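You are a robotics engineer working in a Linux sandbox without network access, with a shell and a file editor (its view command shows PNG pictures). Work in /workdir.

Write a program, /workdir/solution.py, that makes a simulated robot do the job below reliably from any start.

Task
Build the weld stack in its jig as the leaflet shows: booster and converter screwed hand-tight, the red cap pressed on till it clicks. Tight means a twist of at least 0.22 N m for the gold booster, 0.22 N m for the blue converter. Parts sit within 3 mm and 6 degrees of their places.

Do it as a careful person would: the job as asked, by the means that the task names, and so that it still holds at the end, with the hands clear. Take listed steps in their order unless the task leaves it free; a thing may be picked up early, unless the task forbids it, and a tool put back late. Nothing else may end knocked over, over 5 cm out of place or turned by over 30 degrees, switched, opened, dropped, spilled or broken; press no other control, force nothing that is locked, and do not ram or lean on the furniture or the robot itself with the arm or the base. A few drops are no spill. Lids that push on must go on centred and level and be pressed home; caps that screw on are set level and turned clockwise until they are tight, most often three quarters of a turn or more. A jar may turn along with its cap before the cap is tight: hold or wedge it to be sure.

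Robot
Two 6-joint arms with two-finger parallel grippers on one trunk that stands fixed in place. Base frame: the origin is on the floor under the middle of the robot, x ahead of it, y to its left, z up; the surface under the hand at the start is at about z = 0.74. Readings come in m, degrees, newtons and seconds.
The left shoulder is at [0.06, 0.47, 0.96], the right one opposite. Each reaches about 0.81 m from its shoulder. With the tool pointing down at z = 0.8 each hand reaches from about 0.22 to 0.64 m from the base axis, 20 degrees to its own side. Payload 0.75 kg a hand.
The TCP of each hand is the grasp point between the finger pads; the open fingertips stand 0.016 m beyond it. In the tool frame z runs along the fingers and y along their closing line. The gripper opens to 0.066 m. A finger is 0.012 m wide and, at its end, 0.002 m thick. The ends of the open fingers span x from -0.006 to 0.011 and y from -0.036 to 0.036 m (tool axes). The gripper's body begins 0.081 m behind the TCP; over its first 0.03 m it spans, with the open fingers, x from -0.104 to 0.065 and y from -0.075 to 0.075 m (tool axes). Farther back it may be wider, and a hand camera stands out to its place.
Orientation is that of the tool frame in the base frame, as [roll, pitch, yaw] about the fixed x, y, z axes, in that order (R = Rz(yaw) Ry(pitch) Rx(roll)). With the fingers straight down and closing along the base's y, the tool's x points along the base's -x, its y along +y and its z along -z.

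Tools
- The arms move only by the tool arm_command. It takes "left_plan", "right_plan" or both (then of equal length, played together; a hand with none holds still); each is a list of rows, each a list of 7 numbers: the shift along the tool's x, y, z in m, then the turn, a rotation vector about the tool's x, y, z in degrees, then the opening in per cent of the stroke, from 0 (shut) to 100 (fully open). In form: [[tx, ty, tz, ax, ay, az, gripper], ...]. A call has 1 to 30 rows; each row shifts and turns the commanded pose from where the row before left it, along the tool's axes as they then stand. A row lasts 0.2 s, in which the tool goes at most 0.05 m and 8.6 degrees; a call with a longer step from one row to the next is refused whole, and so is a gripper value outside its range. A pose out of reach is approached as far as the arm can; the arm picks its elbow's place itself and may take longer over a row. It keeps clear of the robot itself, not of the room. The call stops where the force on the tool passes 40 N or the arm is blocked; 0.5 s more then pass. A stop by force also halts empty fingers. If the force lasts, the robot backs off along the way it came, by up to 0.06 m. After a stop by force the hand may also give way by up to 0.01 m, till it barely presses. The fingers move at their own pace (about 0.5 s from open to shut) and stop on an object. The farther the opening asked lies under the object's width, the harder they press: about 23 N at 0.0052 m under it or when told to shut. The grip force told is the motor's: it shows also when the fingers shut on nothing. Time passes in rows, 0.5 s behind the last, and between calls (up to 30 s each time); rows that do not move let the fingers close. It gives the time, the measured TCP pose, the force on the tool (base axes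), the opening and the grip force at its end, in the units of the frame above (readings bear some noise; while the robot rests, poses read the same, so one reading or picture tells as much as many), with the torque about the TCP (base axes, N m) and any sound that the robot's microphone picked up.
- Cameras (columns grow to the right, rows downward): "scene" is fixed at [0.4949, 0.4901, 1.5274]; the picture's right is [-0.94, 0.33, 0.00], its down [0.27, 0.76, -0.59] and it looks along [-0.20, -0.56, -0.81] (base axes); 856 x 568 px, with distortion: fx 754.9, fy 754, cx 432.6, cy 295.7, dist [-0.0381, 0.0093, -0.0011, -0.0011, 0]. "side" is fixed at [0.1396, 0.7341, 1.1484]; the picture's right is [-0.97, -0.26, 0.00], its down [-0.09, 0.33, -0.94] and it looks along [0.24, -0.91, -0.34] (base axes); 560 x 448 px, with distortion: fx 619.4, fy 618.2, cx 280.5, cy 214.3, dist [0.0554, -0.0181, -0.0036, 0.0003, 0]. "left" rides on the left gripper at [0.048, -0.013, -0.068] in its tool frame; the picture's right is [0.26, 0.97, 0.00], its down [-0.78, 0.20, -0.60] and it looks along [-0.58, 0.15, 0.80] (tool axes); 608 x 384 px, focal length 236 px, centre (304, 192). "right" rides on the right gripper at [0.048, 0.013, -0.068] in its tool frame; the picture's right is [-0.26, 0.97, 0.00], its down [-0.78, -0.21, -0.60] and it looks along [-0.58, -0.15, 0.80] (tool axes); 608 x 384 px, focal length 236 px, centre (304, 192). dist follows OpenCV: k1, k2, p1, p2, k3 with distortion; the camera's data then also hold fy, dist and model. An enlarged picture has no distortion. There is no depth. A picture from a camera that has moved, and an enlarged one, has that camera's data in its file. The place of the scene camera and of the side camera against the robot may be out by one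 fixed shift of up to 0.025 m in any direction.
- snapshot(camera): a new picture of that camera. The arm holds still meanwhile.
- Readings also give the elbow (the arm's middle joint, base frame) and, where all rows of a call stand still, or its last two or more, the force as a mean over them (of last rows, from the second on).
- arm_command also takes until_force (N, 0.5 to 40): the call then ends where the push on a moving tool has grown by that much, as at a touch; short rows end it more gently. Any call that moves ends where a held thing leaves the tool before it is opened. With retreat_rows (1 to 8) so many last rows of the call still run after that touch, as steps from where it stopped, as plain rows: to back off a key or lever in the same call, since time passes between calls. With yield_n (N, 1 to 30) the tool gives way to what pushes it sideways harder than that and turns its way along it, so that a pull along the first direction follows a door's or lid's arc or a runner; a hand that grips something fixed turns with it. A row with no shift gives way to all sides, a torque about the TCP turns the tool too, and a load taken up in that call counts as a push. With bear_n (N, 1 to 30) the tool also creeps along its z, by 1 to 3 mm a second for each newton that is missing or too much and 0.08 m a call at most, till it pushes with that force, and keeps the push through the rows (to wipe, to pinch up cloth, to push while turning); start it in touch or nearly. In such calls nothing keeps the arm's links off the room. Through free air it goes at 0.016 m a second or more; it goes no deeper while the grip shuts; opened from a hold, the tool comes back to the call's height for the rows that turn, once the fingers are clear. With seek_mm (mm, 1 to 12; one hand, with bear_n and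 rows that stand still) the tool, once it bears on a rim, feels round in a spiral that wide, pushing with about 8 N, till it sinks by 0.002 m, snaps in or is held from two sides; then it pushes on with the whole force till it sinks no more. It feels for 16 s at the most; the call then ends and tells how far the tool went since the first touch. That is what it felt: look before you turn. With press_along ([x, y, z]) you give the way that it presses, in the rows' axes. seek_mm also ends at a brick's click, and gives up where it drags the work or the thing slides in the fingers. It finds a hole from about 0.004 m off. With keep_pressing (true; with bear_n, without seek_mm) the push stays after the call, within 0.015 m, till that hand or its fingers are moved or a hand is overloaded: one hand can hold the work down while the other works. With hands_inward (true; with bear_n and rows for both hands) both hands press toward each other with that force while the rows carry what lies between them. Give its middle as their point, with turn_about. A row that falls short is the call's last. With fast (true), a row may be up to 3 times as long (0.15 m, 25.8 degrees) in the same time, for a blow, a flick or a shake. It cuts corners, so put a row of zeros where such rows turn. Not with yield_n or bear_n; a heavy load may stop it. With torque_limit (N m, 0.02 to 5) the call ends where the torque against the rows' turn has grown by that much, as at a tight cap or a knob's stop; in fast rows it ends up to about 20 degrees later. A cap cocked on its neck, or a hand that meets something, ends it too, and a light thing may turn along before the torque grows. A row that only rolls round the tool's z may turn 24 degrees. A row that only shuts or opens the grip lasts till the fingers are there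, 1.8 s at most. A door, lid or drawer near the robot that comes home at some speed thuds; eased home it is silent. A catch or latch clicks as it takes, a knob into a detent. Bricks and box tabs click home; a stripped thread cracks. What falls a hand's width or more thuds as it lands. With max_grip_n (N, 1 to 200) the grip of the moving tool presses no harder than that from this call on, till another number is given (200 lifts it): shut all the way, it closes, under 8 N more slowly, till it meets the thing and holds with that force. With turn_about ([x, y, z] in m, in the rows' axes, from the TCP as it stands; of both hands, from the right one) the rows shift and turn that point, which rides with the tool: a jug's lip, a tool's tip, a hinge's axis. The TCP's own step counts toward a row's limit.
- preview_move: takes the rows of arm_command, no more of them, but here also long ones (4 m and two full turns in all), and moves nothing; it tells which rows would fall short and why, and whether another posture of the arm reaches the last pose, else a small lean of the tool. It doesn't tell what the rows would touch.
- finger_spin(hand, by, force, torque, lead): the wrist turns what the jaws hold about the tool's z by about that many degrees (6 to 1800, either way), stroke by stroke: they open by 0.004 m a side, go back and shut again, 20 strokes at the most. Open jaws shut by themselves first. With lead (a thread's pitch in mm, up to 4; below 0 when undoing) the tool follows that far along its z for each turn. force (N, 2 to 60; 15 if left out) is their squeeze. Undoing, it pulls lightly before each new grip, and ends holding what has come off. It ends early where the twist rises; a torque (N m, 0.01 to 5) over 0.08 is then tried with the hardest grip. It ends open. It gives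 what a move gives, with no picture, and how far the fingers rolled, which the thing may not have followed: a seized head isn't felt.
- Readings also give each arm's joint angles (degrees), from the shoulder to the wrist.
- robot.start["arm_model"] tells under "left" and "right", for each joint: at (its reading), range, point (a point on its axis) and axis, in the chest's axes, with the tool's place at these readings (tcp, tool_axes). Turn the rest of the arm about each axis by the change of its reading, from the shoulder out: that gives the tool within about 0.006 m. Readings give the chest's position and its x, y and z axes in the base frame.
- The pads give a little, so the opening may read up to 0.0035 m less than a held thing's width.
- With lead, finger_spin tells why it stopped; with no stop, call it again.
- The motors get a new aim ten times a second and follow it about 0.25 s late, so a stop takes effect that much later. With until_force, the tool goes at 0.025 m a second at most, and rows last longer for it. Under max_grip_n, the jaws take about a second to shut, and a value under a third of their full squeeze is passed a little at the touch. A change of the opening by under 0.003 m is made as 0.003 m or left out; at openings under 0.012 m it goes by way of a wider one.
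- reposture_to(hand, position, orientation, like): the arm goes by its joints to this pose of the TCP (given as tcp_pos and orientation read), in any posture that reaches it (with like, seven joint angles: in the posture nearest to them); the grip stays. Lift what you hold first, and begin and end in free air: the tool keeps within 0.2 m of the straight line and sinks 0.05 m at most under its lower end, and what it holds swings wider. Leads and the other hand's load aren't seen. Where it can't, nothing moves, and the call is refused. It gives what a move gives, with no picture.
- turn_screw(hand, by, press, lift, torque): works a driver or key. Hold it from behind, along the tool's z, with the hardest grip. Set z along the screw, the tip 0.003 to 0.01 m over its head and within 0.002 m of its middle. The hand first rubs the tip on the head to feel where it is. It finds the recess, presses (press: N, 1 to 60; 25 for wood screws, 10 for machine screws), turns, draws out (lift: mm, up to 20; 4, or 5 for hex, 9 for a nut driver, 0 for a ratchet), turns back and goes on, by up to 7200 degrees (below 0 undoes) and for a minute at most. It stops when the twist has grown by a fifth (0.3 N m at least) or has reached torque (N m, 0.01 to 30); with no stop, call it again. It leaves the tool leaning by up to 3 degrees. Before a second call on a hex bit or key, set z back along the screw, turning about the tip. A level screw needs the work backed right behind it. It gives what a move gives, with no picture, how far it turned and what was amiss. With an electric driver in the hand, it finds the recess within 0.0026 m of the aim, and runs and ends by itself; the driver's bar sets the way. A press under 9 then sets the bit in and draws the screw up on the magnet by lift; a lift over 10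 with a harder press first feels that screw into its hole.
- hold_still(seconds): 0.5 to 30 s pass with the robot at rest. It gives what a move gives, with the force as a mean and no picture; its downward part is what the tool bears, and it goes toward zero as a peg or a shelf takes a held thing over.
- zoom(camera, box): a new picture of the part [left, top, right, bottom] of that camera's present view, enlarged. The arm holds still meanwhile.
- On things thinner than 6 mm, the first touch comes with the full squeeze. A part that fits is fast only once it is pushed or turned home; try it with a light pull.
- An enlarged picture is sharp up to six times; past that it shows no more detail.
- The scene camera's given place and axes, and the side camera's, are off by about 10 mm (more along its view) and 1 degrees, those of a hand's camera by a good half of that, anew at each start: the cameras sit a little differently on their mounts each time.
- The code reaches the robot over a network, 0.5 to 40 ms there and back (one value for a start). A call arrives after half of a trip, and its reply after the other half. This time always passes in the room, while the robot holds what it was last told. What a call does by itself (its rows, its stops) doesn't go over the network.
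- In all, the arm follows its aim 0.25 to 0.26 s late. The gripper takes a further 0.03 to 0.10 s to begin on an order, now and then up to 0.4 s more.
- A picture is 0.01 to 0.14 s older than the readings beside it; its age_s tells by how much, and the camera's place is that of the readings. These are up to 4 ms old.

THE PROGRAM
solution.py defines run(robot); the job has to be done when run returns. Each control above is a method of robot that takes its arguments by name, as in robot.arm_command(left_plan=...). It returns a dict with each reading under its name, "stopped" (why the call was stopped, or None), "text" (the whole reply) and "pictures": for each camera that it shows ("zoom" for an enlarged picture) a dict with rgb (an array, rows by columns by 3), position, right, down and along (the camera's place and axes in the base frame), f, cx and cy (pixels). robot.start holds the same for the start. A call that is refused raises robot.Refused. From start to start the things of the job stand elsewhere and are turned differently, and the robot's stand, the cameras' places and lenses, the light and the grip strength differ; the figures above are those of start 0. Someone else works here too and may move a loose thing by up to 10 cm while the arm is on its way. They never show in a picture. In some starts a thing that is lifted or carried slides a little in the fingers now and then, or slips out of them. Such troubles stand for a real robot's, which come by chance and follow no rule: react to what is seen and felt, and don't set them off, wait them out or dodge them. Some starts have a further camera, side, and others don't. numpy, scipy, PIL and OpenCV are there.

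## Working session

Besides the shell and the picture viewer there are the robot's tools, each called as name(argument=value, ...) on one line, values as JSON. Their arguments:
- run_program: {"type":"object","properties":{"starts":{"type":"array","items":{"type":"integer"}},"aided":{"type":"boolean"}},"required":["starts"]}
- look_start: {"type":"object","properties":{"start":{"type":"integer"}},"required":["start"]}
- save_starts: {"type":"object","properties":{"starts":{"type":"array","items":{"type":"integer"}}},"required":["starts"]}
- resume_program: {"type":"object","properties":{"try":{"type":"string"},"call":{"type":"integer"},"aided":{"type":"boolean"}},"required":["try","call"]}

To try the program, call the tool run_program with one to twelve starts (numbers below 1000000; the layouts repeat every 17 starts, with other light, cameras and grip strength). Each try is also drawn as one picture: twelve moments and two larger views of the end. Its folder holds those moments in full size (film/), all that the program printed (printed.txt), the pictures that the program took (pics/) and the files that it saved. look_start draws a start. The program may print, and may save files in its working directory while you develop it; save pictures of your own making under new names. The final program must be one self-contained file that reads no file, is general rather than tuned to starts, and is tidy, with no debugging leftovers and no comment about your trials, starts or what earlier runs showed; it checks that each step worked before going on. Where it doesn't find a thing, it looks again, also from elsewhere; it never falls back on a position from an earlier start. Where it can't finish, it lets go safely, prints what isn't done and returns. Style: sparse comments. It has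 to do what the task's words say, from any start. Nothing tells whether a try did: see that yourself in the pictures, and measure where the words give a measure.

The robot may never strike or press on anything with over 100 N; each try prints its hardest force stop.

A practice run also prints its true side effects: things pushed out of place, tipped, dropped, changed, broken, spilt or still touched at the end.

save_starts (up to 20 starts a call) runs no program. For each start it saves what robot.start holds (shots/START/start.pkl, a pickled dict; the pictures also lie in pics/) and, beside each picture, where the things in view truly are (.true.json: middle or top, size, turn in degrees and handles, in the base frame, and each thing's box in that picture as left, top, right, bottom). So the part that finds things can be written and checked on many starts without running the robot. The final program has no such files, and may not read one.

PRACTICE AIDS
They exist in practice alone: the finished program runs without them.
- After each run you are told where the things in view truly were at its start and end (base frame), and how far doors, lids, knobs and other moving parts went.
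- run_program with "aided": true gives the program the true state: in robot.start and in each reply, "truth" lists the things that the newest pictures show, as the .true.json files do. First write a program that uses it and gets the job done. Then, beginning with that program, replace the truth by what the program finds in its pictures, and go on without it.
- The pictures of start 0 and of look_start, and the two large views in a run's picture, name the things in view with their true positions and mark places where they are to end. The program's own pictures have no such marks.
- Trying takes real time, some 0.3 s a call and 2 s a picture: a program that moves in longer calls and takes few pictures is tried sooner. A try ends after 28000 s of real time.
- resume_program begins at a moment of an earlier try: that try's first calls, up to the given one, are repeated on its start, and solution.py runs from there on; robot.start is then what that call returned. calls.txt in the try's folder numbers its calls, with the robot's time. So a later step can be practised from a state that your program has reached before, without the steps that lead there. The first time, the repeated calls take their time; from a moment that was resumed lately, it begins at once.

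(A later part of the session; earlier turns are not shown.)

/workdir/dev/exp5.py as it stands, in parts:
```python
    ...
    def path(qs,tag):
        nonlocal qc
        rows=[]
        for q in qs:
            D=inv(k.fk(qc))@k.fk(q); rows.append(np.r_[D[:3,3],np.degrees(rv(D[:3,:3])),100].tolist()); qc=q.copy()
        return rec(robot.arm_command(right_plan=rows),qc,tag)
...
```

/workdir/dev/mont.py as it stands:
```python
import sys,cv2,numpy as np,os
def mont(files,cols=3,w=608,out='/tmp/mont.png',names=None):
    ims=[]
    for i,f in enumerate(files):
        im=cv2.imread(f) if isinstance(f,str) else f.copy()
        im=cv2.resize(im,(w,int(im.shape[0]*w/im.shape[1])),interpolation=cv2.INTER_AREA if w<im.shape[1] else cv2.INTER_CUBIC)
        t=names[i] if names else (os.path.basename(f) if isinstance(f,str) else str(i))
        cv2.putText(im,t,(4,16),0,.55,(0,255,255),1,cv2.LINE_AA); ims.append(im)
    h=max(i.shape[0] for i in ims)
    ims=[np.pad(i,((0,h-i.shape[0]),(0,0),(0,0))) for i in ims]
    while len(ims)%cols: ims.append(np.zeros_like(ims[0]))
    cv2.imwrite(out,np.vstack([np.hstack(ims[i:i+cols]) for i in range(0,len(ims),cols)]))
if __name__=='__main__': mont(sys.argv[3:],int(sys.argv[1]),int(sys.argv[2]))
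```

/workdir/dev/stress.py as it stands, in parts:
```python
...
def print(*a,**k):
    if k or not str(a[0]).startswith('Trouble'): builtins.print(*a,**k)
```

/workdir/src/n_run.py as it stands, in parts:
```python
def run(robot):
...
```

run_program(starts=[102,103,104,105,106,107,108,109,110,111,112,113])

```text
start 102: the program ran to its end; ended at 1728 s after 1441 calls; force stops 0; side effects: none; picture: runs/058_start102/film.png
truly, at the start (base frame, m): silver horn middle [0.361, 0.04, 0.778], turned 89.0 degrees; copper washer middle [0.545, 0.14, 0.756], turned -84.0 degrees; black mounting ring middle [0.323, 0.185, 0.747], turned 24.0 degrees; copper washer middle [0.551, 0.082, 0.756], turned -84.0 degrees; gold booster middle [0.548, -0.131, 0.761], turned -93.0 degrees; blue converter middle [0.45, -0.147, 0.761], turned 111.0 degrees; red dust cap middle [0.361, -0.085, 0.748], turned 89.0 degrees; washer holder middle [0.548, 0.111, 0.749], turned -84.0 degrees
truly, at the end (base frame, m): silver horn middle [0.465, -0.009, 0.788], turned 90.0 degrees; copper washer middle [0.465, -0.009, 0.815], turned -82.0 degrees; black mounting ring middle [0.466, -0.009, 0.856], turned 102.0 degrees; copper washer middle [0.466, -0.01, 0.88], turned -114.0 degrees; gold booster middle [0.465, -0.009, 0.854], turned -123.0 degrees; blue converter middle [0.465, -0.009, 0.918], turned -127.0 degrees; red dust cap middle [0.465, -0.009, 0.953], turned 135.0 degrees
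The stack is built.

start 103: the program ran to its end; ended at 2118 s after 1796 calls; force stops 0; side effects: none; picture: runs/058_start103/film.png
truly, at the start (base frame, m): silver horn middle [0.443, 0.292, 0.778], turned 54.0 degrees; copper washer middle [0.536, 0.268, 0.756], turned -88.0 degrees; black mounting ring middle [0.406, -0.009, 0.747], turned -139.0 degrees; copper washer middle [0.538, 0.21, 0.756], turned -88.0 degrees; gold booster middle [0.503, -0.21, 0.761], turned -4.0 degrees; blue converter middle [0.575, 0.137, 0.761], turned 62.0 degrees; red dust cap middle [0.455, -0.105, 0.748], turned -8.0 degrees
truly, at the end (base frame, m): silver horn middle [0.515, -0.01, 0.788], turned 89.0 degrees; copper washer middle [0.516, -0.01, 0.815], turned -69.0 degrees; black mounting ring middle [0.516, -0.009, 0.856], turned 172.0 degrees; copper washer middle [0.515, -0.01, 0.88], turned -80.0 degrees; gold booster middle [0.515, -0.01, 0.854], turned 45.0 degrees; blue converter middle [0.515, -0.01, 0.918], turned -35.0 degrees; red dust cap middle [0.515, -0.01, 0.953], turned -52.0 degrees
Trouble: the right arm was stopped: stopped (right hand): the held thing left the tool; the commanded pose is now the measured one
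The stack is built.

start 104: the program ran to its end; ended at 2187 s after 1793 calls; force stops 0; side effects: none; picture: runs/058_start104/film.png
truly, at the start (base frame, m): silver horn middle [0.416, 0.075, 0.778], turned 109.0 degrees; copper washer middle [0.504, 0.105, 0.756], turned -86.0 degrees; black mounting ring middle [0.374, -0.221, 0.747], turned -81.0 degrees; copper washer middle [0.508, 0.047, 0.756], turned -86.0 degrees; gold booster middle [0.331, 0.079, 0.761], turned -19.0 degrees; blue converter middle [0.373, -0.09, 0.761], turned -54.0 degrees; red dust cap middle [0.485, -0.277, 0.748], turned 32.0 degrees; washer holder middle [0.506, 0.076, 0.749], turned -86.0 degrees; leaflet middle [0.724, -0.139, 0.873], turned -93.0 degrees
truly, at the end (base frame, m): silver horn middle [0.465, -0.11, 0.788], turned 89.0 degrees; copper washer middle [0.465, -0.11, 0.815], turned -73.0 degrees; black mounting ring middle [0.465, -0.11, 0.856], turned -160.0 degrees; copper washer middle [0.465, -0.11, 0.88], turned -82.0 degrees; gold booster middle [0.465, -0.11, 0.854], turned 48.0 degrees; blue converter middle [0.465, -0.11, 0.918], turned -92.0 degrees; red dust cap middle [0.465, -0.11, 0.953], turned -18.0 degrees
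The stack is built.

start 105: the program ran to its end; ended at 1895 s after 1601 calls; force stops 0; side effects: none; picture: runs/058_start105/film.png
truly, at the start (base frame, m): silver horn middle [0.584, -0.058, 0.778], turned -91.0 degrees; copper washer middle [0.477, 0.273, 0.756], turned -110.0 degrees; black mounting ring middle [0.338, 0.214, 0.747], turned 124.0 degrees; copper washer middle [0.456, 0.219, 0.756], turned -110.0 degrees; gold booster middle [0.352, -0.142, 0.761], turned -53.0 degrees; blue converter middle [0.499, -0.2, 0.761], turned 19.0 degrees; red dust cap middle [0.302, -0.234, 0.748], turned -47.0 degrees; washer holder middle [0.467, 0.246, 0.749], turned -110.0 degrees; leaflet middle [0.726, -0.033, 0.873], turned -92.0 degrees
truly, at the end (base frame, m): silver horn middle [0.465, -0.01, 0.788], turned -91.0 degrees; copper washer middle [0.465, -0.01, 0.815], turned -81.0 degrees; black mounting ring middle [0.465, -0.01, 0.856], turned -156.0 degrees; copper washer middle [0.465, -0.009, 0.88], turned -78.0 degrees; gold booster middle [0.465, -0.01, 0.854], turned 178.0 degrees; blue converter middle [0.465, -0.01, 0.918], turned 175.0 degrees; red dust cap middle [0.465, -0.01, 0.953], turned -153.0 degrees
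Trouble: the horn isn't between the fingers
The stack is built.

start 106: the program ran to its end; ended at 1948 s after 1678 calls; force stops 0; side effects: none; picture: runs/058_start106/film.png
truly, at the start (base frame, m): silver horn middle [0.352, 0.149, 0.778], turned 86.0 degrees; copper washer middle [0.494, 0.27, 0.756], turned -123.0 degrees; black mounting ring middle [0.345, 0.336, 0.747], turned -3.0 degrees; copper washer middle [0.462, 0.222, 0.756], turned -123.0 degrees; gold booster middle [0.586, 0.13, 0.761], turned -3.0 degrees; blue converter middle [0.506, -0.244, 0.761], turned 43.0 degrees; red dust cap middle [0.38, -0.088, 0.748], turned -142.0 degrees; washer holder middle [0.478, 0.246, 0.749], turned -123.0 degrees; leaflet middle [0.74, 0.024, 0.873], turned -88.0 degrees
truly, at the end (base frame, m): silver horn middle [0.515, 0.04, 0.788], turned 89.0 degrees; copper washer middle [0.515, 0.04, 0.815], turned 158.0 degrees; black mounting ring middle [0.515, 0.04, 0.856], turned -127.0 degrees; copper washer middle [0.515, 0.04, 0.88], turned 166.0 degrees; gold booster middle [0.515, 0.04, 0.854], turned 114.0 degrees; blue converter middle [0.515, 0.04, 0.918], turned -153.0 degrees; red dust cap middle [0.515, 0.04, 0.953], turned -155.0 degrees
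Trouble: the converter isn't between the fingers
The stack is built.

start 107: the program ran to its end; ended at 1801 s after 1463 calls; force stops 0; side effects: none; picture: runs/058_start107/film.png
truly, at the start (base frame, m): silver horn middle [0.295, -0.012, 0.778], turned -139.0 degrees; copper washer middle [0.496, 0.23, 0.756], turned -121.0 degrees; black mounting ring middle [0.375, 0.271, 0.747], turned 139.0 degrees; copper washer middle [0.466, 0.18, 0.756], turned -121.0 degrees; gold booster middle [0.36, -0.202, 0.761], turned 35.0 degrees; blue converter middle [0.295, -0.139, 0.761], turned -174.0 degrees; red dust cap middle [0.513, -0.11, 0.748], turned 55.0 degrees; washer holder middle [0.481, 0.205, 0.749], turned -121.0 degrees; leaflet middle [0.669, -0.029, 0.873], turned -89.0 degrees
truly, at the end (base frame, m): silver horn middle [0.415, -0.01, 0.788], turned 89.0 degrees; copper washer middle [0.416, -0.01, 0.815], turned -112.0 degrees; black mounting ring middle [0.415, -0.01, 0.856], turned -174.0 degrees; copper washer middle [0.416, -0.01, 0.88], turned -110.0 degrees; gold booster middle [0.415, -0.01, 0.854], turned -105.0 degrees; blue converter middle [0.415, -0.01, 0.918], turned -175.0 degrees; red dust cap middle [0.415, -0.01, 0.953], turned 64.0 degrees
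Trouble: the horn isn't where it was
The stack is built.

start 108: the program ran to its end; ended at 2114 s after 1796 calls; force stops 0; side effects: none; picture: runs/058_start108/film.png
truly, at the start (base frame, m): silver horn middle [0.417, 0.245, 0.778], turned 98.0 degrees; copper washer middle [0.536, 0.244, 0.756], turned -88.0 degrees; black mounting ring middle [0.341, 0.138, 0.747], turned 149.0 degrees; copper washer middle [0.538, 0.186, 0.756], turned -88.0 degrees; gold booster middle [0.54, 0.005, 0.761], turned 23.0 degrees; blue converter middle [0.323, -0.061, 0.761], turned 42.0 degrees; red dust cap middle [0.535, -0.31, 0.748], turned 108.0 degrees; washer holder middle [0.537, 0.215, 0.749], turned -88.0 degrees; leaflet middle [0.704, -0.027, 0.873], turned -87.0 degrees
truly, at the end (base frame, m): silver horn middle [0.465, -0.01, 0.788], turned 89.0 degrees; copper washer middle [0.465, -0.01, 0.815], turned -83.0 degrees; black mounting ring middle [0.465, -0.01, 0.856], turned -143.0 degrees; copper washer middle [0.465, -0.01, 0.88], turned -92.0 degrees; gold booster middle [0.465, -0.01, 0.854], turned 154.0 degrees; blue converter middle [0.465, -0.01, 0.918], turned 162.0 degrees; red dust cap middle [0.465, -0.01, 0.953], turned -160.0 degrees
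Trouble: the booster isn't where it was
The stack is built.

start 109: the program ran to its end; ended at 1780 s after 1454 calls; force stops 0; side effects: none; picture: runs/058_start109/film.png
truly, at the start (base frame, m): silver horn middle [0.497, -0.033, 0.778], turned -61.0 degrees; copper washer middle [0.391, 0.185, 0.756], turned -74.0 degrees; black mounting ring middle [0.289, 0.161, 0.747], turned 25.0 degrees; copper washer middle [0.406, 0.129, 0.756], turned -74.0 degrees; gold booster middle [0.431, -0.257, 0.761], turned 25.0 degrees; blue converter middle [0.475, -0.139, 0.761], turned 33.0 degrees; red dust cap middle [0.258, -0.338, 0.748], turned 32.0 degrees; washer holder middle [0.399, 0.157, 0.749], turned -74.0 degrees; leaflet middle [0.654, 0.084, 0.873], turned -91.0 degrees
truly, at the end (base frame, m): silver horn middle [0.416, -0.009, 0.788], turned -90.0 degrees; copper washer middle [0.416, -0.009, 0.815], turned -22.0 degrees; black mounting ring middle [0.416, -0.009, 0.856], turned 88.0 degrees; copper washer middle [0.415, -0.009, 0.88], turned -53.0 degrees; gold booster middle [0.416, -0.009, 0.854], turned -149.0 degrees; blue converter middle [0.416, -0.009, 0.918], turned 175.0 degrees; red dust cap middle [0.416, -0.009, 0.953], turned -73.0 degrees
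The stack is built.

start 110: the program ran to its end; ended at 2100 s after 1707 calls; force stops 0; side effects: none; picture: runs/058_start110/film.png
truly, at the start (base frame, m): silver horn middle [0.335, 0.103, 0.778], turned 173.0 degrees; copper washer middle [0.465, 0.099, 0.756], turned -85.0 degrees; black mounting ring middle [0.35, -0.049, 0.747], turned 147.0 degrees; copper washer middle [0.471, 0.042, 0.756], turned -85.0 degrees; gold booster middle [0.576, -0.104, 0.761], turned 120.0 degrees; blue converter middle [0.29, -0.144, 0.761], turned 125.0 degrees; red dust cap middle [0.305, -0.247, 0.748], turned 32.0 degrees; washer holder middle [0.468, 0.071, 0.749], turned -85.0 degrees
truly, at the end (base frame, m): silver horn middle [0.465, -0.16, 0.788], turned 89.0 degrees; copper washer middle [0.465, -0.16, 0.815], turned -45.0 degrees; black mounting ring middle [0.465, -0.16, 0.856], turned 88.0 degrees; copper washer middle [0.466, -0.16, 0.88], turned -84.0 degrees; gold booster middle [0.465, -0.16, 0.854], turned -165.0 degrees; blue converter middle [0.465, -0.16, 0.918], turned -78.0 degrees; red dust cap middle [0.465, -0.16, 0.953], turned -72.0 degrees
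Trouble: the booster has shifted in the fingers
Trouble: the right arm was stopped: stopped (right hand): the held thing left the tool; the commanded pose is now the measured one
The stack is built.

start 111: the program ran to its end; ended at 2070 s after 1763 calls; force stops 0; side effects: none; picture: runs/058_start111/film.png
truly, at the start (base frame, m): silver horn middle [0.343, -0.035, 0.778], turned -10.0 degrees; copper washer middle [0.436, 0.059, 0.756], turned -64.0 degrees; black mounting ring middle [0.313, 0.105, 0.747], turned 68.0 degrees; copper washer middle [0.462, 0.006, 0.756], turned -64.0 degrees; gold booster middle [0.597, -0.435, 0.761], turned 138.0 degrees; blue converter middle [0.575, -0.156, 0.761], turned 48.0 degrees; red dust cap middle [0.393, -0.448, 0.748], turned -61.0 degrees; washer holder middle [0.449, 0.032, 0.749], turned -64.0 degrees; leaflet middle [0.734, -0.16, 0.873], turned -90.0 degrees
truly, at the end (base frame, m): silver horn middle [0.465, -0.16, 0.788], turned 89.0 degrees; copper washer middle [0.464, -0.16, 0.815], turned -122.0 degrees; black mounting ring middle [0.465, -0.159, 0.856], turned -2.0 degrees; copper washer middle [0.465, -0.16, 0.88], turned -100.0 degrees; gold booster middle [0.465, -0.16, 0.854], turned -120.0 degrees; blue converter middle [0.465, -0.16, 0.918], turned -131.0 degrees; red dust cap middle [0.465, -0.16, 0.953], turned 65.0 degrees
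Trouble: the converter isn't where it was
The stack is built.

start 112: the program ran to its end; ended at 1879 s after 1619 calls; force stops 0; side effects: none; picture: runs/058_start112/film.png
truly, at the start (base frame, m): silver horn middle [0.347, -0.022, 0.778], turned 133.0 degrees; copper washer middle [0.551, 0.15, 0.756], turned -72.0 degrees; black mounting ring middle [0.344, 0.117, 0.747], turned 55.0 degrees; copper washer middle [0.568, 0.094, 0.756], turned -72.0 degrees; gold booster middle [0.415, -0.285, 0.761], turned -106.0 degrees; blue converter middle [0.572, -0.207, 0.761], turned -116.0 degrees; red dust cap middle [0.36, -0.17, 0.748], turned -32.0 degrees; washer holder middle [0.56, 0.122, 0.749], turned -72.0 degrees; leaflet middle [0.725, -0.013, 0.873], turned -88.0 degrees
truly, at the end (base frame, m): silver horn middle [0.465, -0.11, 0.788], turned 90.0 degrees; copper washer middle [0.466, -0.11, 0.815], turned -60.0 degrees; black mounting ring middle [0.466, -0.109, 0.856], turned -8.0 degrees; copper washer middle [0.465, -0.11, 0.88], turned -138.0 degrees; gold booster middle [0.465, -0.11, 0.854], turned -134.0 degrees; blue converter middle [0.465, -0.11, 0.918], turned 144.0 degrees; red dust cap middle [0.465, -0.11, 0.953], turned 21.0 degrees
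The stack is built.

start 113: the program ran to its end; ended at 1942 s after 1648 calls; force stops 0; side effects: none; picture: runs/058_start113/film.png
truly, at the start (base frame, m): silver horn middle [0.466, 0.306, 0.778], turned -34.0 degrees; copper washer middle [0.626, 0.204, 0.756], turned -98.0 degrees; black mounting ring middle [0.304, 0.096, 0.747], turned 81.0 degrees; copper washer middle [0.617, 0.146, 0.756], turned -98.0 degrees; gold booster middle [0.495, -0.149, 0.761], turned 66.0 degrees; blue converter middle [0.315, -0.129, 0.761], turned -177.0 degrees; red dust cap middle [0.427, -0.11, 0.748], turned -177.0 degrees; washer holder middle [0.621, 0.175, 0.749], turned -98.0 degrees; leaflet middle [0.683, -0.117, 0.873], turned -91.0 degrees
truly, at the end (base frame, m): silver horn middle [0.465, -0.01, 0.788], turned -91.0 degrees; copper washer middle [0.465, -0.01, 0.815], turned -111.0 degrees; black mounting ring middle [0.465, -0.01, 0.856], turned 138.0 degrees; copper washer middle [0.465, -0.01, 0.88], turned -109.0 degrees; gold booster middle [0.465, -0.01, 0.854], turned -56.0 degrees; blue converter middle [0.465, -0.01, 0.918], turned -161.0 degrees; red dust cap middle [0.465, -0.01, 0.953], turned -141.0 degrees
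The stack is built.
```

View /workdir/runs/058_start110/film.png

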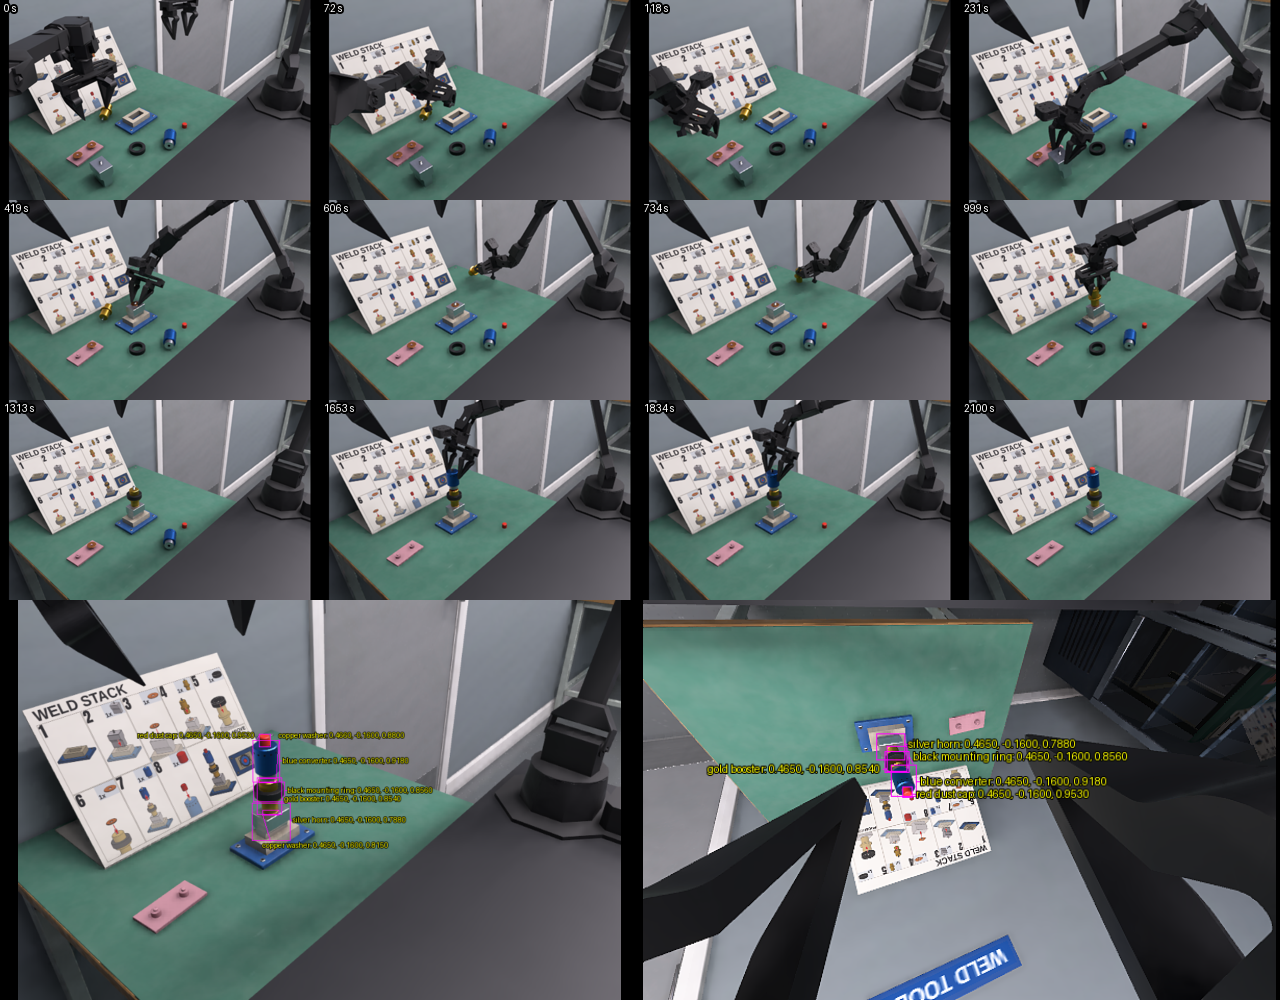

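```bash
cd /workdir; cp solution.py solution_058.py; ls runs/058_start110 runs/058_start110/film | head -40; ls runs/058_start110/pics | wc -l; head -c 1500 runs/058_start110/calls.txt; echo; grep -c . runs/058_start110/calls.txt
```

```text
runs/058_start110:
calls.txt
film
film.png
pics
printed.txt
solution.py

runs/058_start110/film:
00_0s.png
01_72s.png
02_118s.png
03_231s.png
04_419s.png
05_606s.png
06_734s.png
07_999s.png
08_1313s.png
09_1653s.png
10_1834s.png
11_2100s.png
368
1 0.8 s reposture_to
2 1.7 s arm_command
3 3.5 s reposture_to
4 4.2 s reposture_to
5 5.2 s arm_command
6 6.8 s reposture_to
7 7.9 s hold_still
8 7.9 s zoom
9 9.4 s hold_still
10 9.4 s zoom
11 10.8 s hold_still
12 10.9 s snapshot
13 12.8 s reposture_to
14 13.8 s hold_still
15 13.9 s zoom
16 16.1 s reposture_to
17 17.1 s hold_still
18 17.1 s zoom
19 19.9 s reposture_to
20 20.9 s hold_still
21 20.9 s zoom
22 22.7 s reposture_to
23 23.8 s hold_still
24 23.8 s zoom
25 26.7 s reposture_to
26 27.8 s hold_still
27 27.8 s zoom
28 30.6 s reposture_to
29 31.5 s reposture_to
30 32.6 s hold_still
31 32.6 s zoom
32 35.3 s reposture_to
33 36.2 s reposture_to
34 37.2 s hold_still
35 37.3 s zoom
36 39.4 s reposture_to
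37 40.5 s hold_still
38 40.5 s zoom
39 42.9 s reposture_to
40 44.0 s hold_still
41 44.0 s zoom
42 47.8 s reposture_to
43 48.9 s hold_still
44 48.9 s zoom
45 51.2 s reposture_to
46 52.2 s hold_still
47 52.2 s zoom
48 54.6 s reposture_to
49 55.6 s hold_still
50 55.7 s zoom
51 57.4 s reposture_to
52 58.4 s hold_still
53 58.4 s zoom
54 61.0 s reposture_to
55 62.1 s hold_still
56 62.1 s zoom
57 63.3 s reposture_to
58 64.1 s reposture_to
59 64.9 s reposture_to
60 65.7 s reposture_to
61 66.5 s reposture_to
62 67.3 s reposture_to
63 68.1 s reposture_to
64 68.9 s reposture_to
65 69.7 s reposture_to
66 70.5 s reposture_to
67 71.3 s reposture_to
68 72.1 s reposture_to
69 72.9 s reposture_to
70 73.7 s reposture_to
71 74.5 s reposture_to
72 75.5 s reposture_to
73 76.5 s hold_still
74 76.6 s 
1707
```

```bash
cd /workdir; ls runs/058_start110/pics | head -8; python3 - <<'E'
import re
for s in (103,105,106,107,108,110,111):
    L=[l.split() for l in open(f'runs/058_start{s}/calls.txt')]
    out=[]
    for a,b in zip(L,L[1:]):
        if b[3]=='hold_still' and float(b[1])-float(a[1])>1.9 and a[3]!='hold_still':
            out.append((b[0],b[1],a[3],round(float(b[1])-float(a[1]),1)))
    # let_go has 2 s holds
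    print(s,[o for o in out if o[2] in('arm_command','reposture_to','zoom')][:14])
E
```

```text
000_left.json
000_left.png
000_right.json
000_right.png
000_scene.json
000_scene.png
000_side.json
000_side.png
103 [('535', '593.3', 'reposture_to', 2.5), ('541', '602.8', 'arm_command', 2.5), ('1792', '2111.0', 'zoom', 2.9), ('1794', '2114.5', 'arm_command', 2.5)]
105 [('210', '242.7', 'arm_command', 2.5), ('216', '252.3', 'arm_command', 2.5), ('1597', '1888.3', 'zoom', 2.8), ('1599', '1891.8', 'arm_command', 2.6)]
106 [('1127', '1289.3', 'arm_command', 2.5), ('1133', '1298.3', 'arm_command', 2.5), ('1674', '1941.6', 'zoom', 2.9), ('1676', '1945.2', 'arm_command', 2.5)]
107 [('147', '184.9', 'zoom', 2.7), ('149', '188.4', 'arm_command', 2.6), ('1459', '1794.4', 'zoom', 2.9), ('1461', '1797.9', 'arm_command', 2.5)]
108 [('595', '657.0', 'zoom', 2.7), ('597', '660.5', 'arm_command', 2.6), ('1792', '2106.8', 'zoom', 2.9), ('1794', '2110.2', 'arm_command', 2.5)]
110 [('546', '606.0', 'zoom', 2.6), ('593', '655.4', 'arm_command', 2.6), ('1228', '1467.6', 'reposture_to', 2.5), ('1234', '1477.5', 'arm_command', 2.5), ('1703', '2093.4', 'zoom', 2.9), ('1705', '2096.9', 'arm_command', 2.5)]
111 [('1193', '1369.5', 'zoom', 2.7), ('1195', '1372.9', 'arm_command', 2.5), ('1759', '2063.1', 'zoom', 2.9), ('1761', '2066.5', 'arm_command', 2.5)]
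```

```bash
cd /workdir && ls runs/058_start110/pics | grep png | sed -n 5,14p; python3 - <<'E'
import glob,os,subprocess
ev=[(103,535),(105,210),(106,1127),(110,546),(110,1228)]
files=[]
for s,c in ev:
    L=[l.split() for l in open(f'runs/058_start{s}/calls.txt')]
    shots=[int(l[0]) for l in L if l[3] in('zoom','snapshot')]
    P=sorted(glob.glob(f'runs/058_start{s}/pics/*.png'))
    P=[p for p in P if not os.path.basename(p).startswith('000')]
    print(s,len(shots),len(P),os.path.basename(P[-1]))
E
```

```text
009_zoom.png
011_zoom.png
014_right.png
017_zoom.png
021_zoom.png
024_zoom.png
028_zoom.png
032_zoom.png
036_zoom.png
041_zoom.png
103 179 179 965_zoom.png
105 174 174 992_zoom.png
106 179 179 992_zoom.png
110 180 180 973_zoom.png
110 180 180 973_zoom.png
```

```bash
cd /workdir && python3 - <<'E'
import glob,os,subprocess
ev=[(103,535),(105,210),(106,1127),(110,546),(110,1228)]
files=[]
for s,c in ev:
    L=[l.split() for l in open(f'runs/058_start{s}/calls.txt')]
    shots=[int(l[0]) for l in L if l[3] in('zoom','snapshot')]
    P=[p for p in glob.glob(f'runs/058_start{s}/pics/*.png') if not os.path.basename(p).startswith('000')]
    P.sort(key=lambda p:int(os.path.basename(p).split('_')[0]))
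    k=max(i for i,n in enumerate(shots) if n<c)
    after=[p for p in P[k+1:k+5] if 'scene' in p][:1]
    zs=[p for p in P[k+1:k+9] if 'zoom' in p][:1]
    sel=[P[k-1],P[k]]+(after or [P[k+1]])+(zs or [P[k+2]])
    print(s,c,[os.path.basename(p) for p in sel],shots[k])
    files+=sel
subprocess.run(['python3','dev/mont.py','4','400',*files])
E
```

```text
103 535 ['554_scene.png', '558_zoom.png', '595_scene.png', '598_zoom.png'] 512
105 210 ['214_scene.png', '218_zoom.png', '263_scene.png', '266_zoom.png'] 189
106 1127 ['1160_scene.png', '1164_zoom.png', '1200_scene.png', '1203_zoom.png'] 1104
110 546 ['541_zoom.png', '591_zoom.png', '648_scene.png', '651_zoom.png'] 545
110 1228 ['1260_scene.png', '1265_zoom.png', '1298_zoom.png', '1298_zoom.png'] 1205
```

View /tmp/mont.png

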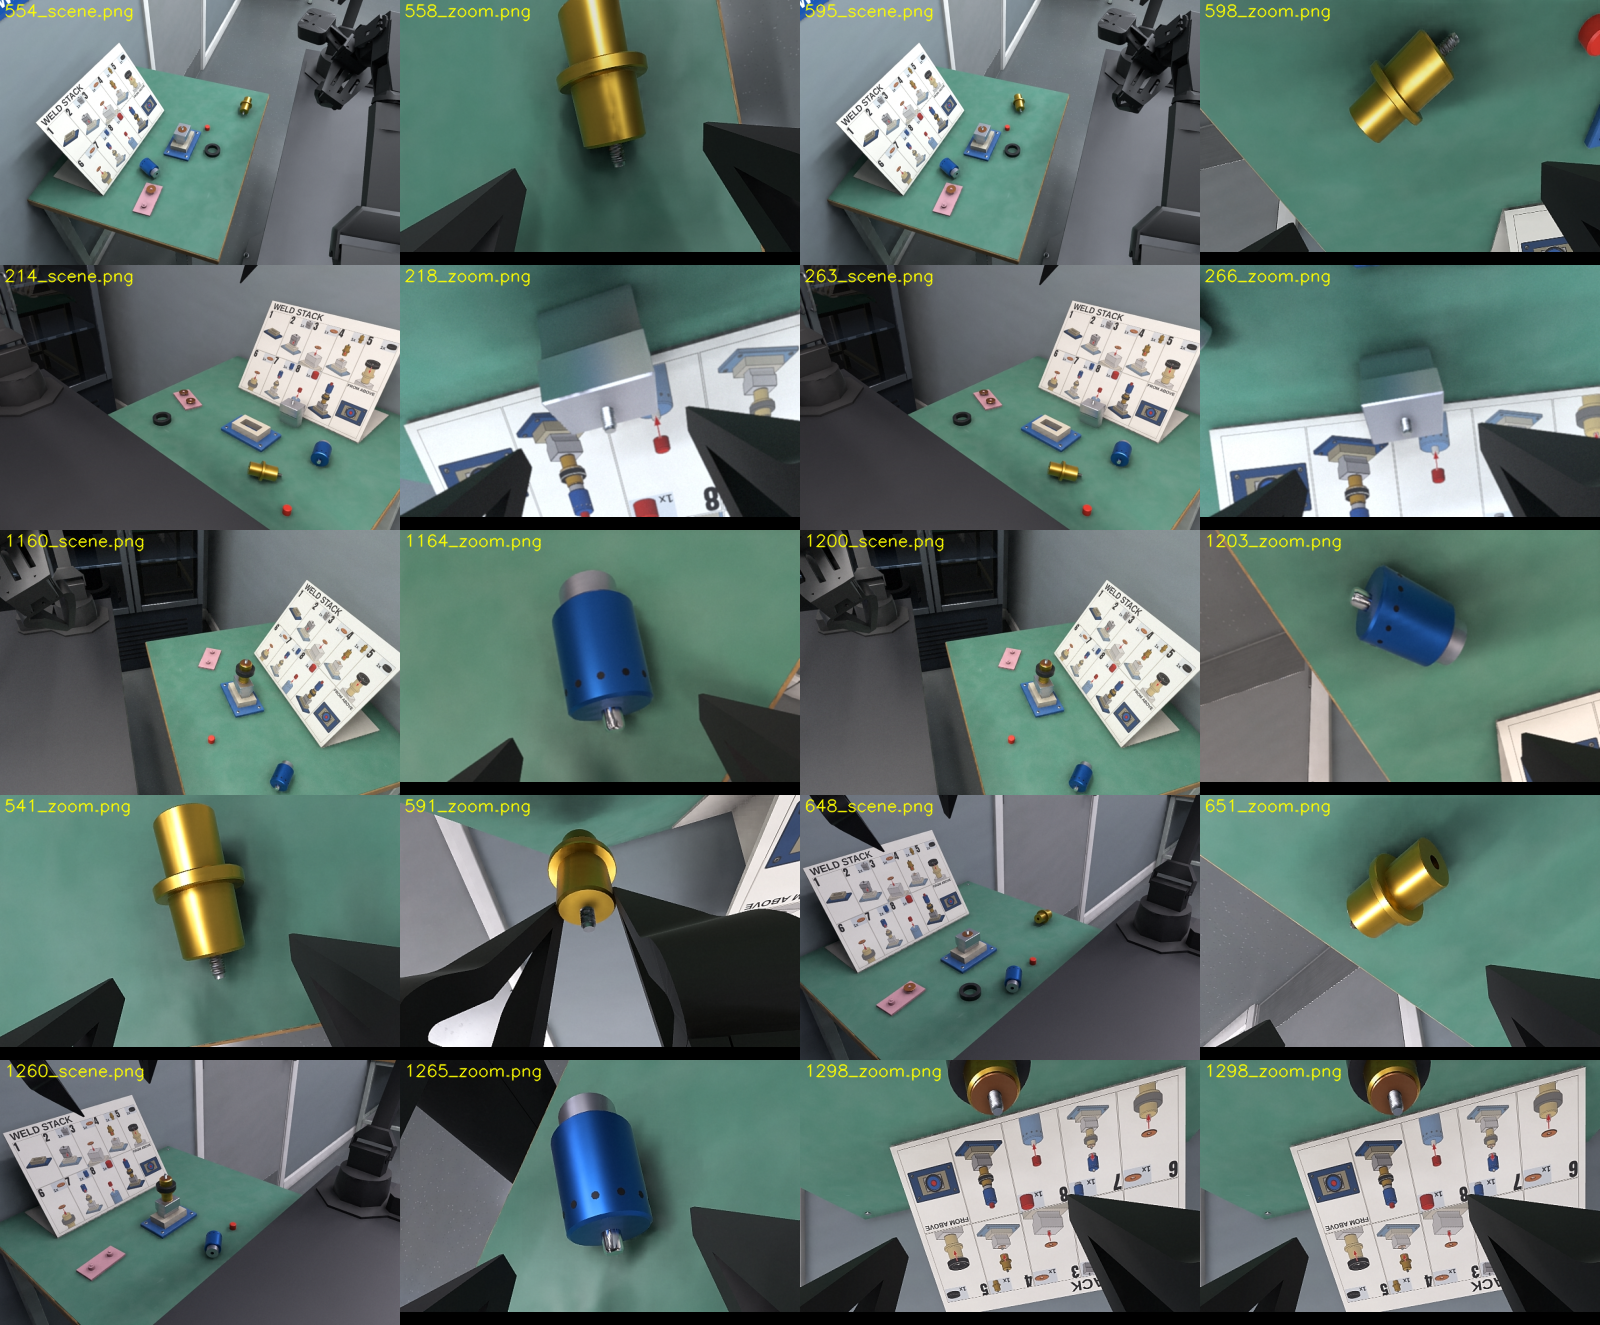

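```bash
cd /workdir && grep -n "# dev" src/f_stack.py | cut -c1-200; for d in runs/057_start*; do echo $d; grep -ih "tight\|twist\|snap\|crack" $d/log.txt | cut -c1-170 | tail -5; done 2>/dev/null | head -70
```

```text
55:        else:  # dev
56:            note("measured", ((thing.pose - step.seat())[:3, 3] / MM).round(2), "lean %.1f" % (angle(UP, thing.pose[:3, 2]) / DEG))  # dev
72:                note("  hemmed", thing.name, now, later)  # dev
158:        note("twists", np.round(twists, 2), "idle %.2f" % idle)  # dev
169:        note("screw", arm.name, grasp.pitch, (bearings[[0, -1]] / DEG).round())  # dev
176:            note("  rise", ((thing.pose - step.seat())[:3, 3] / MM).round(1))  # dev
213:        note("snapped", snapped, arm.heard)  # dev
227:                note("TROUBLE", trouble)  # dev
runs/057_start100
[1246 1502s] twists [0.09 0.18 0.39 0.41 0.4  0.4  0.36 0.35 0.32 0.23 0.27 0.29 0.38 0.45 0.43] idle 0.09
runs/057_start101
[1000 1200s] twists [0.05 0.   0.25 0.4  0.5  0.54] idle 0.05
[1644 1989s] twists [0.05 0.06 0.29 0.3  0.31 0.3  0.31 0.38 0.44 0.4  0.43 0.42 0.34 0.51 0.48] idle 0.08
[2020 2436s] HEARD snap
[2022 2438s] snapped True snap
runs/057_start92
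runs/057_start93
[1294 1552s] twists [0.06 0.19 0.27 0.3  0.27 0.28 0.15 0.11 0.15 0.19 0.25 0.29 0.3  0.32 0.39 0.36 0.38 0.45 0.45] idle 0.06
[1909 2287s] twists [0.04 0.07 0.13 0.27 0.24 0.28 0.28 0.36 0.36 0.36 0.33 0.39 0.38 0.39 0.47 0.42] idle 0.07
[2199 2625s] HEARD snap
[2201 2627s] snapped True snap
runs/057_start94
[1003 1186s] twists [-0.01  0.13  0.25  0.39  0.44  0.49] idle 0.06
[1682 2009s] twists [0.03 0.2  0.32 0.29 0.31 0.39 0.38 0.37 0.42 0.46] idle 0.06
[1879 2240s] HEARD snap
[1881 2242s] snapped True snap
runs/057_start95
[714 880s] twists [0.02 0.06 0.19 0.38 0.51 0.52] idle 0.06
[1324 1644s] twists [0.08 0.21 0.24 0.21 0.26 0.23 0.23 0.22 0.25 0.24 0.3  0.29 0.22 0.27 0.28 0.23 0.34 0.36 0.38 0.43 0.49] idle 0.06
[1603 1978s] HEARD snap
[1605 1980s] snapped True snap
runs/057_start97
[1290 1526s] twists [0.01 0.09 0.13 0.22 0.24 0.28 0.29 0.3  0.33 0.4  0.36 0.33 0.28 0.33 0.24 0.26 0.23 0.24 0.24 0.16 0.17 0.18 0.1  0.05 0.09 0.12 0.16 0.2  0.22 0.28
[1889 2240s] twists [0.08 0.23 0.18 0.23 0.25 0.29 0.27 0.23 0.35 0.34 0.39 0.35 0.23 0.35 0.32 0.34 0.29 0.3  0.25 0.29 0.29 0.22 0.17 0.11 0.11 0.13 0.07 0.2  0.15 0.2 
[2098 2482s] HEARD snap
[2100 2484s] snapped True snap
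runs/057_start98
[1343 1565s] twists [-0.03  0.2   0.38  0.39  0.41  0.46  0.47] idle 0.06
[2038 2394s] twists [0.07 0.16 0.41 0.45 0.35 0.48 0.56] idle 0.07
[2235 2624s] HEARD snap
[2237 2626s] snapped True snap
runs/057_start99
[1063 1251s] twists [0.1  0.3  0.3  0.37 0.39 0.31 0.34 0.35 0.27 0.19 0.25 0.19 0.16 0.27 0.32 0.32 0.41 0.37 0.43 0.39 0.46 0.49] idle 0.06
[1752 2051s] twists [-0.02  0.05  0.1   0.21  0.24  0.25  0.15  0.18  0.26  0.24  0.23  0.39  0.24  0.38  0.39  0.36  0.46  0.41  0.47  0.43] idle 0.09
[1948 2276s] HEARD snap
[1950 2278s] snapped True snap
```

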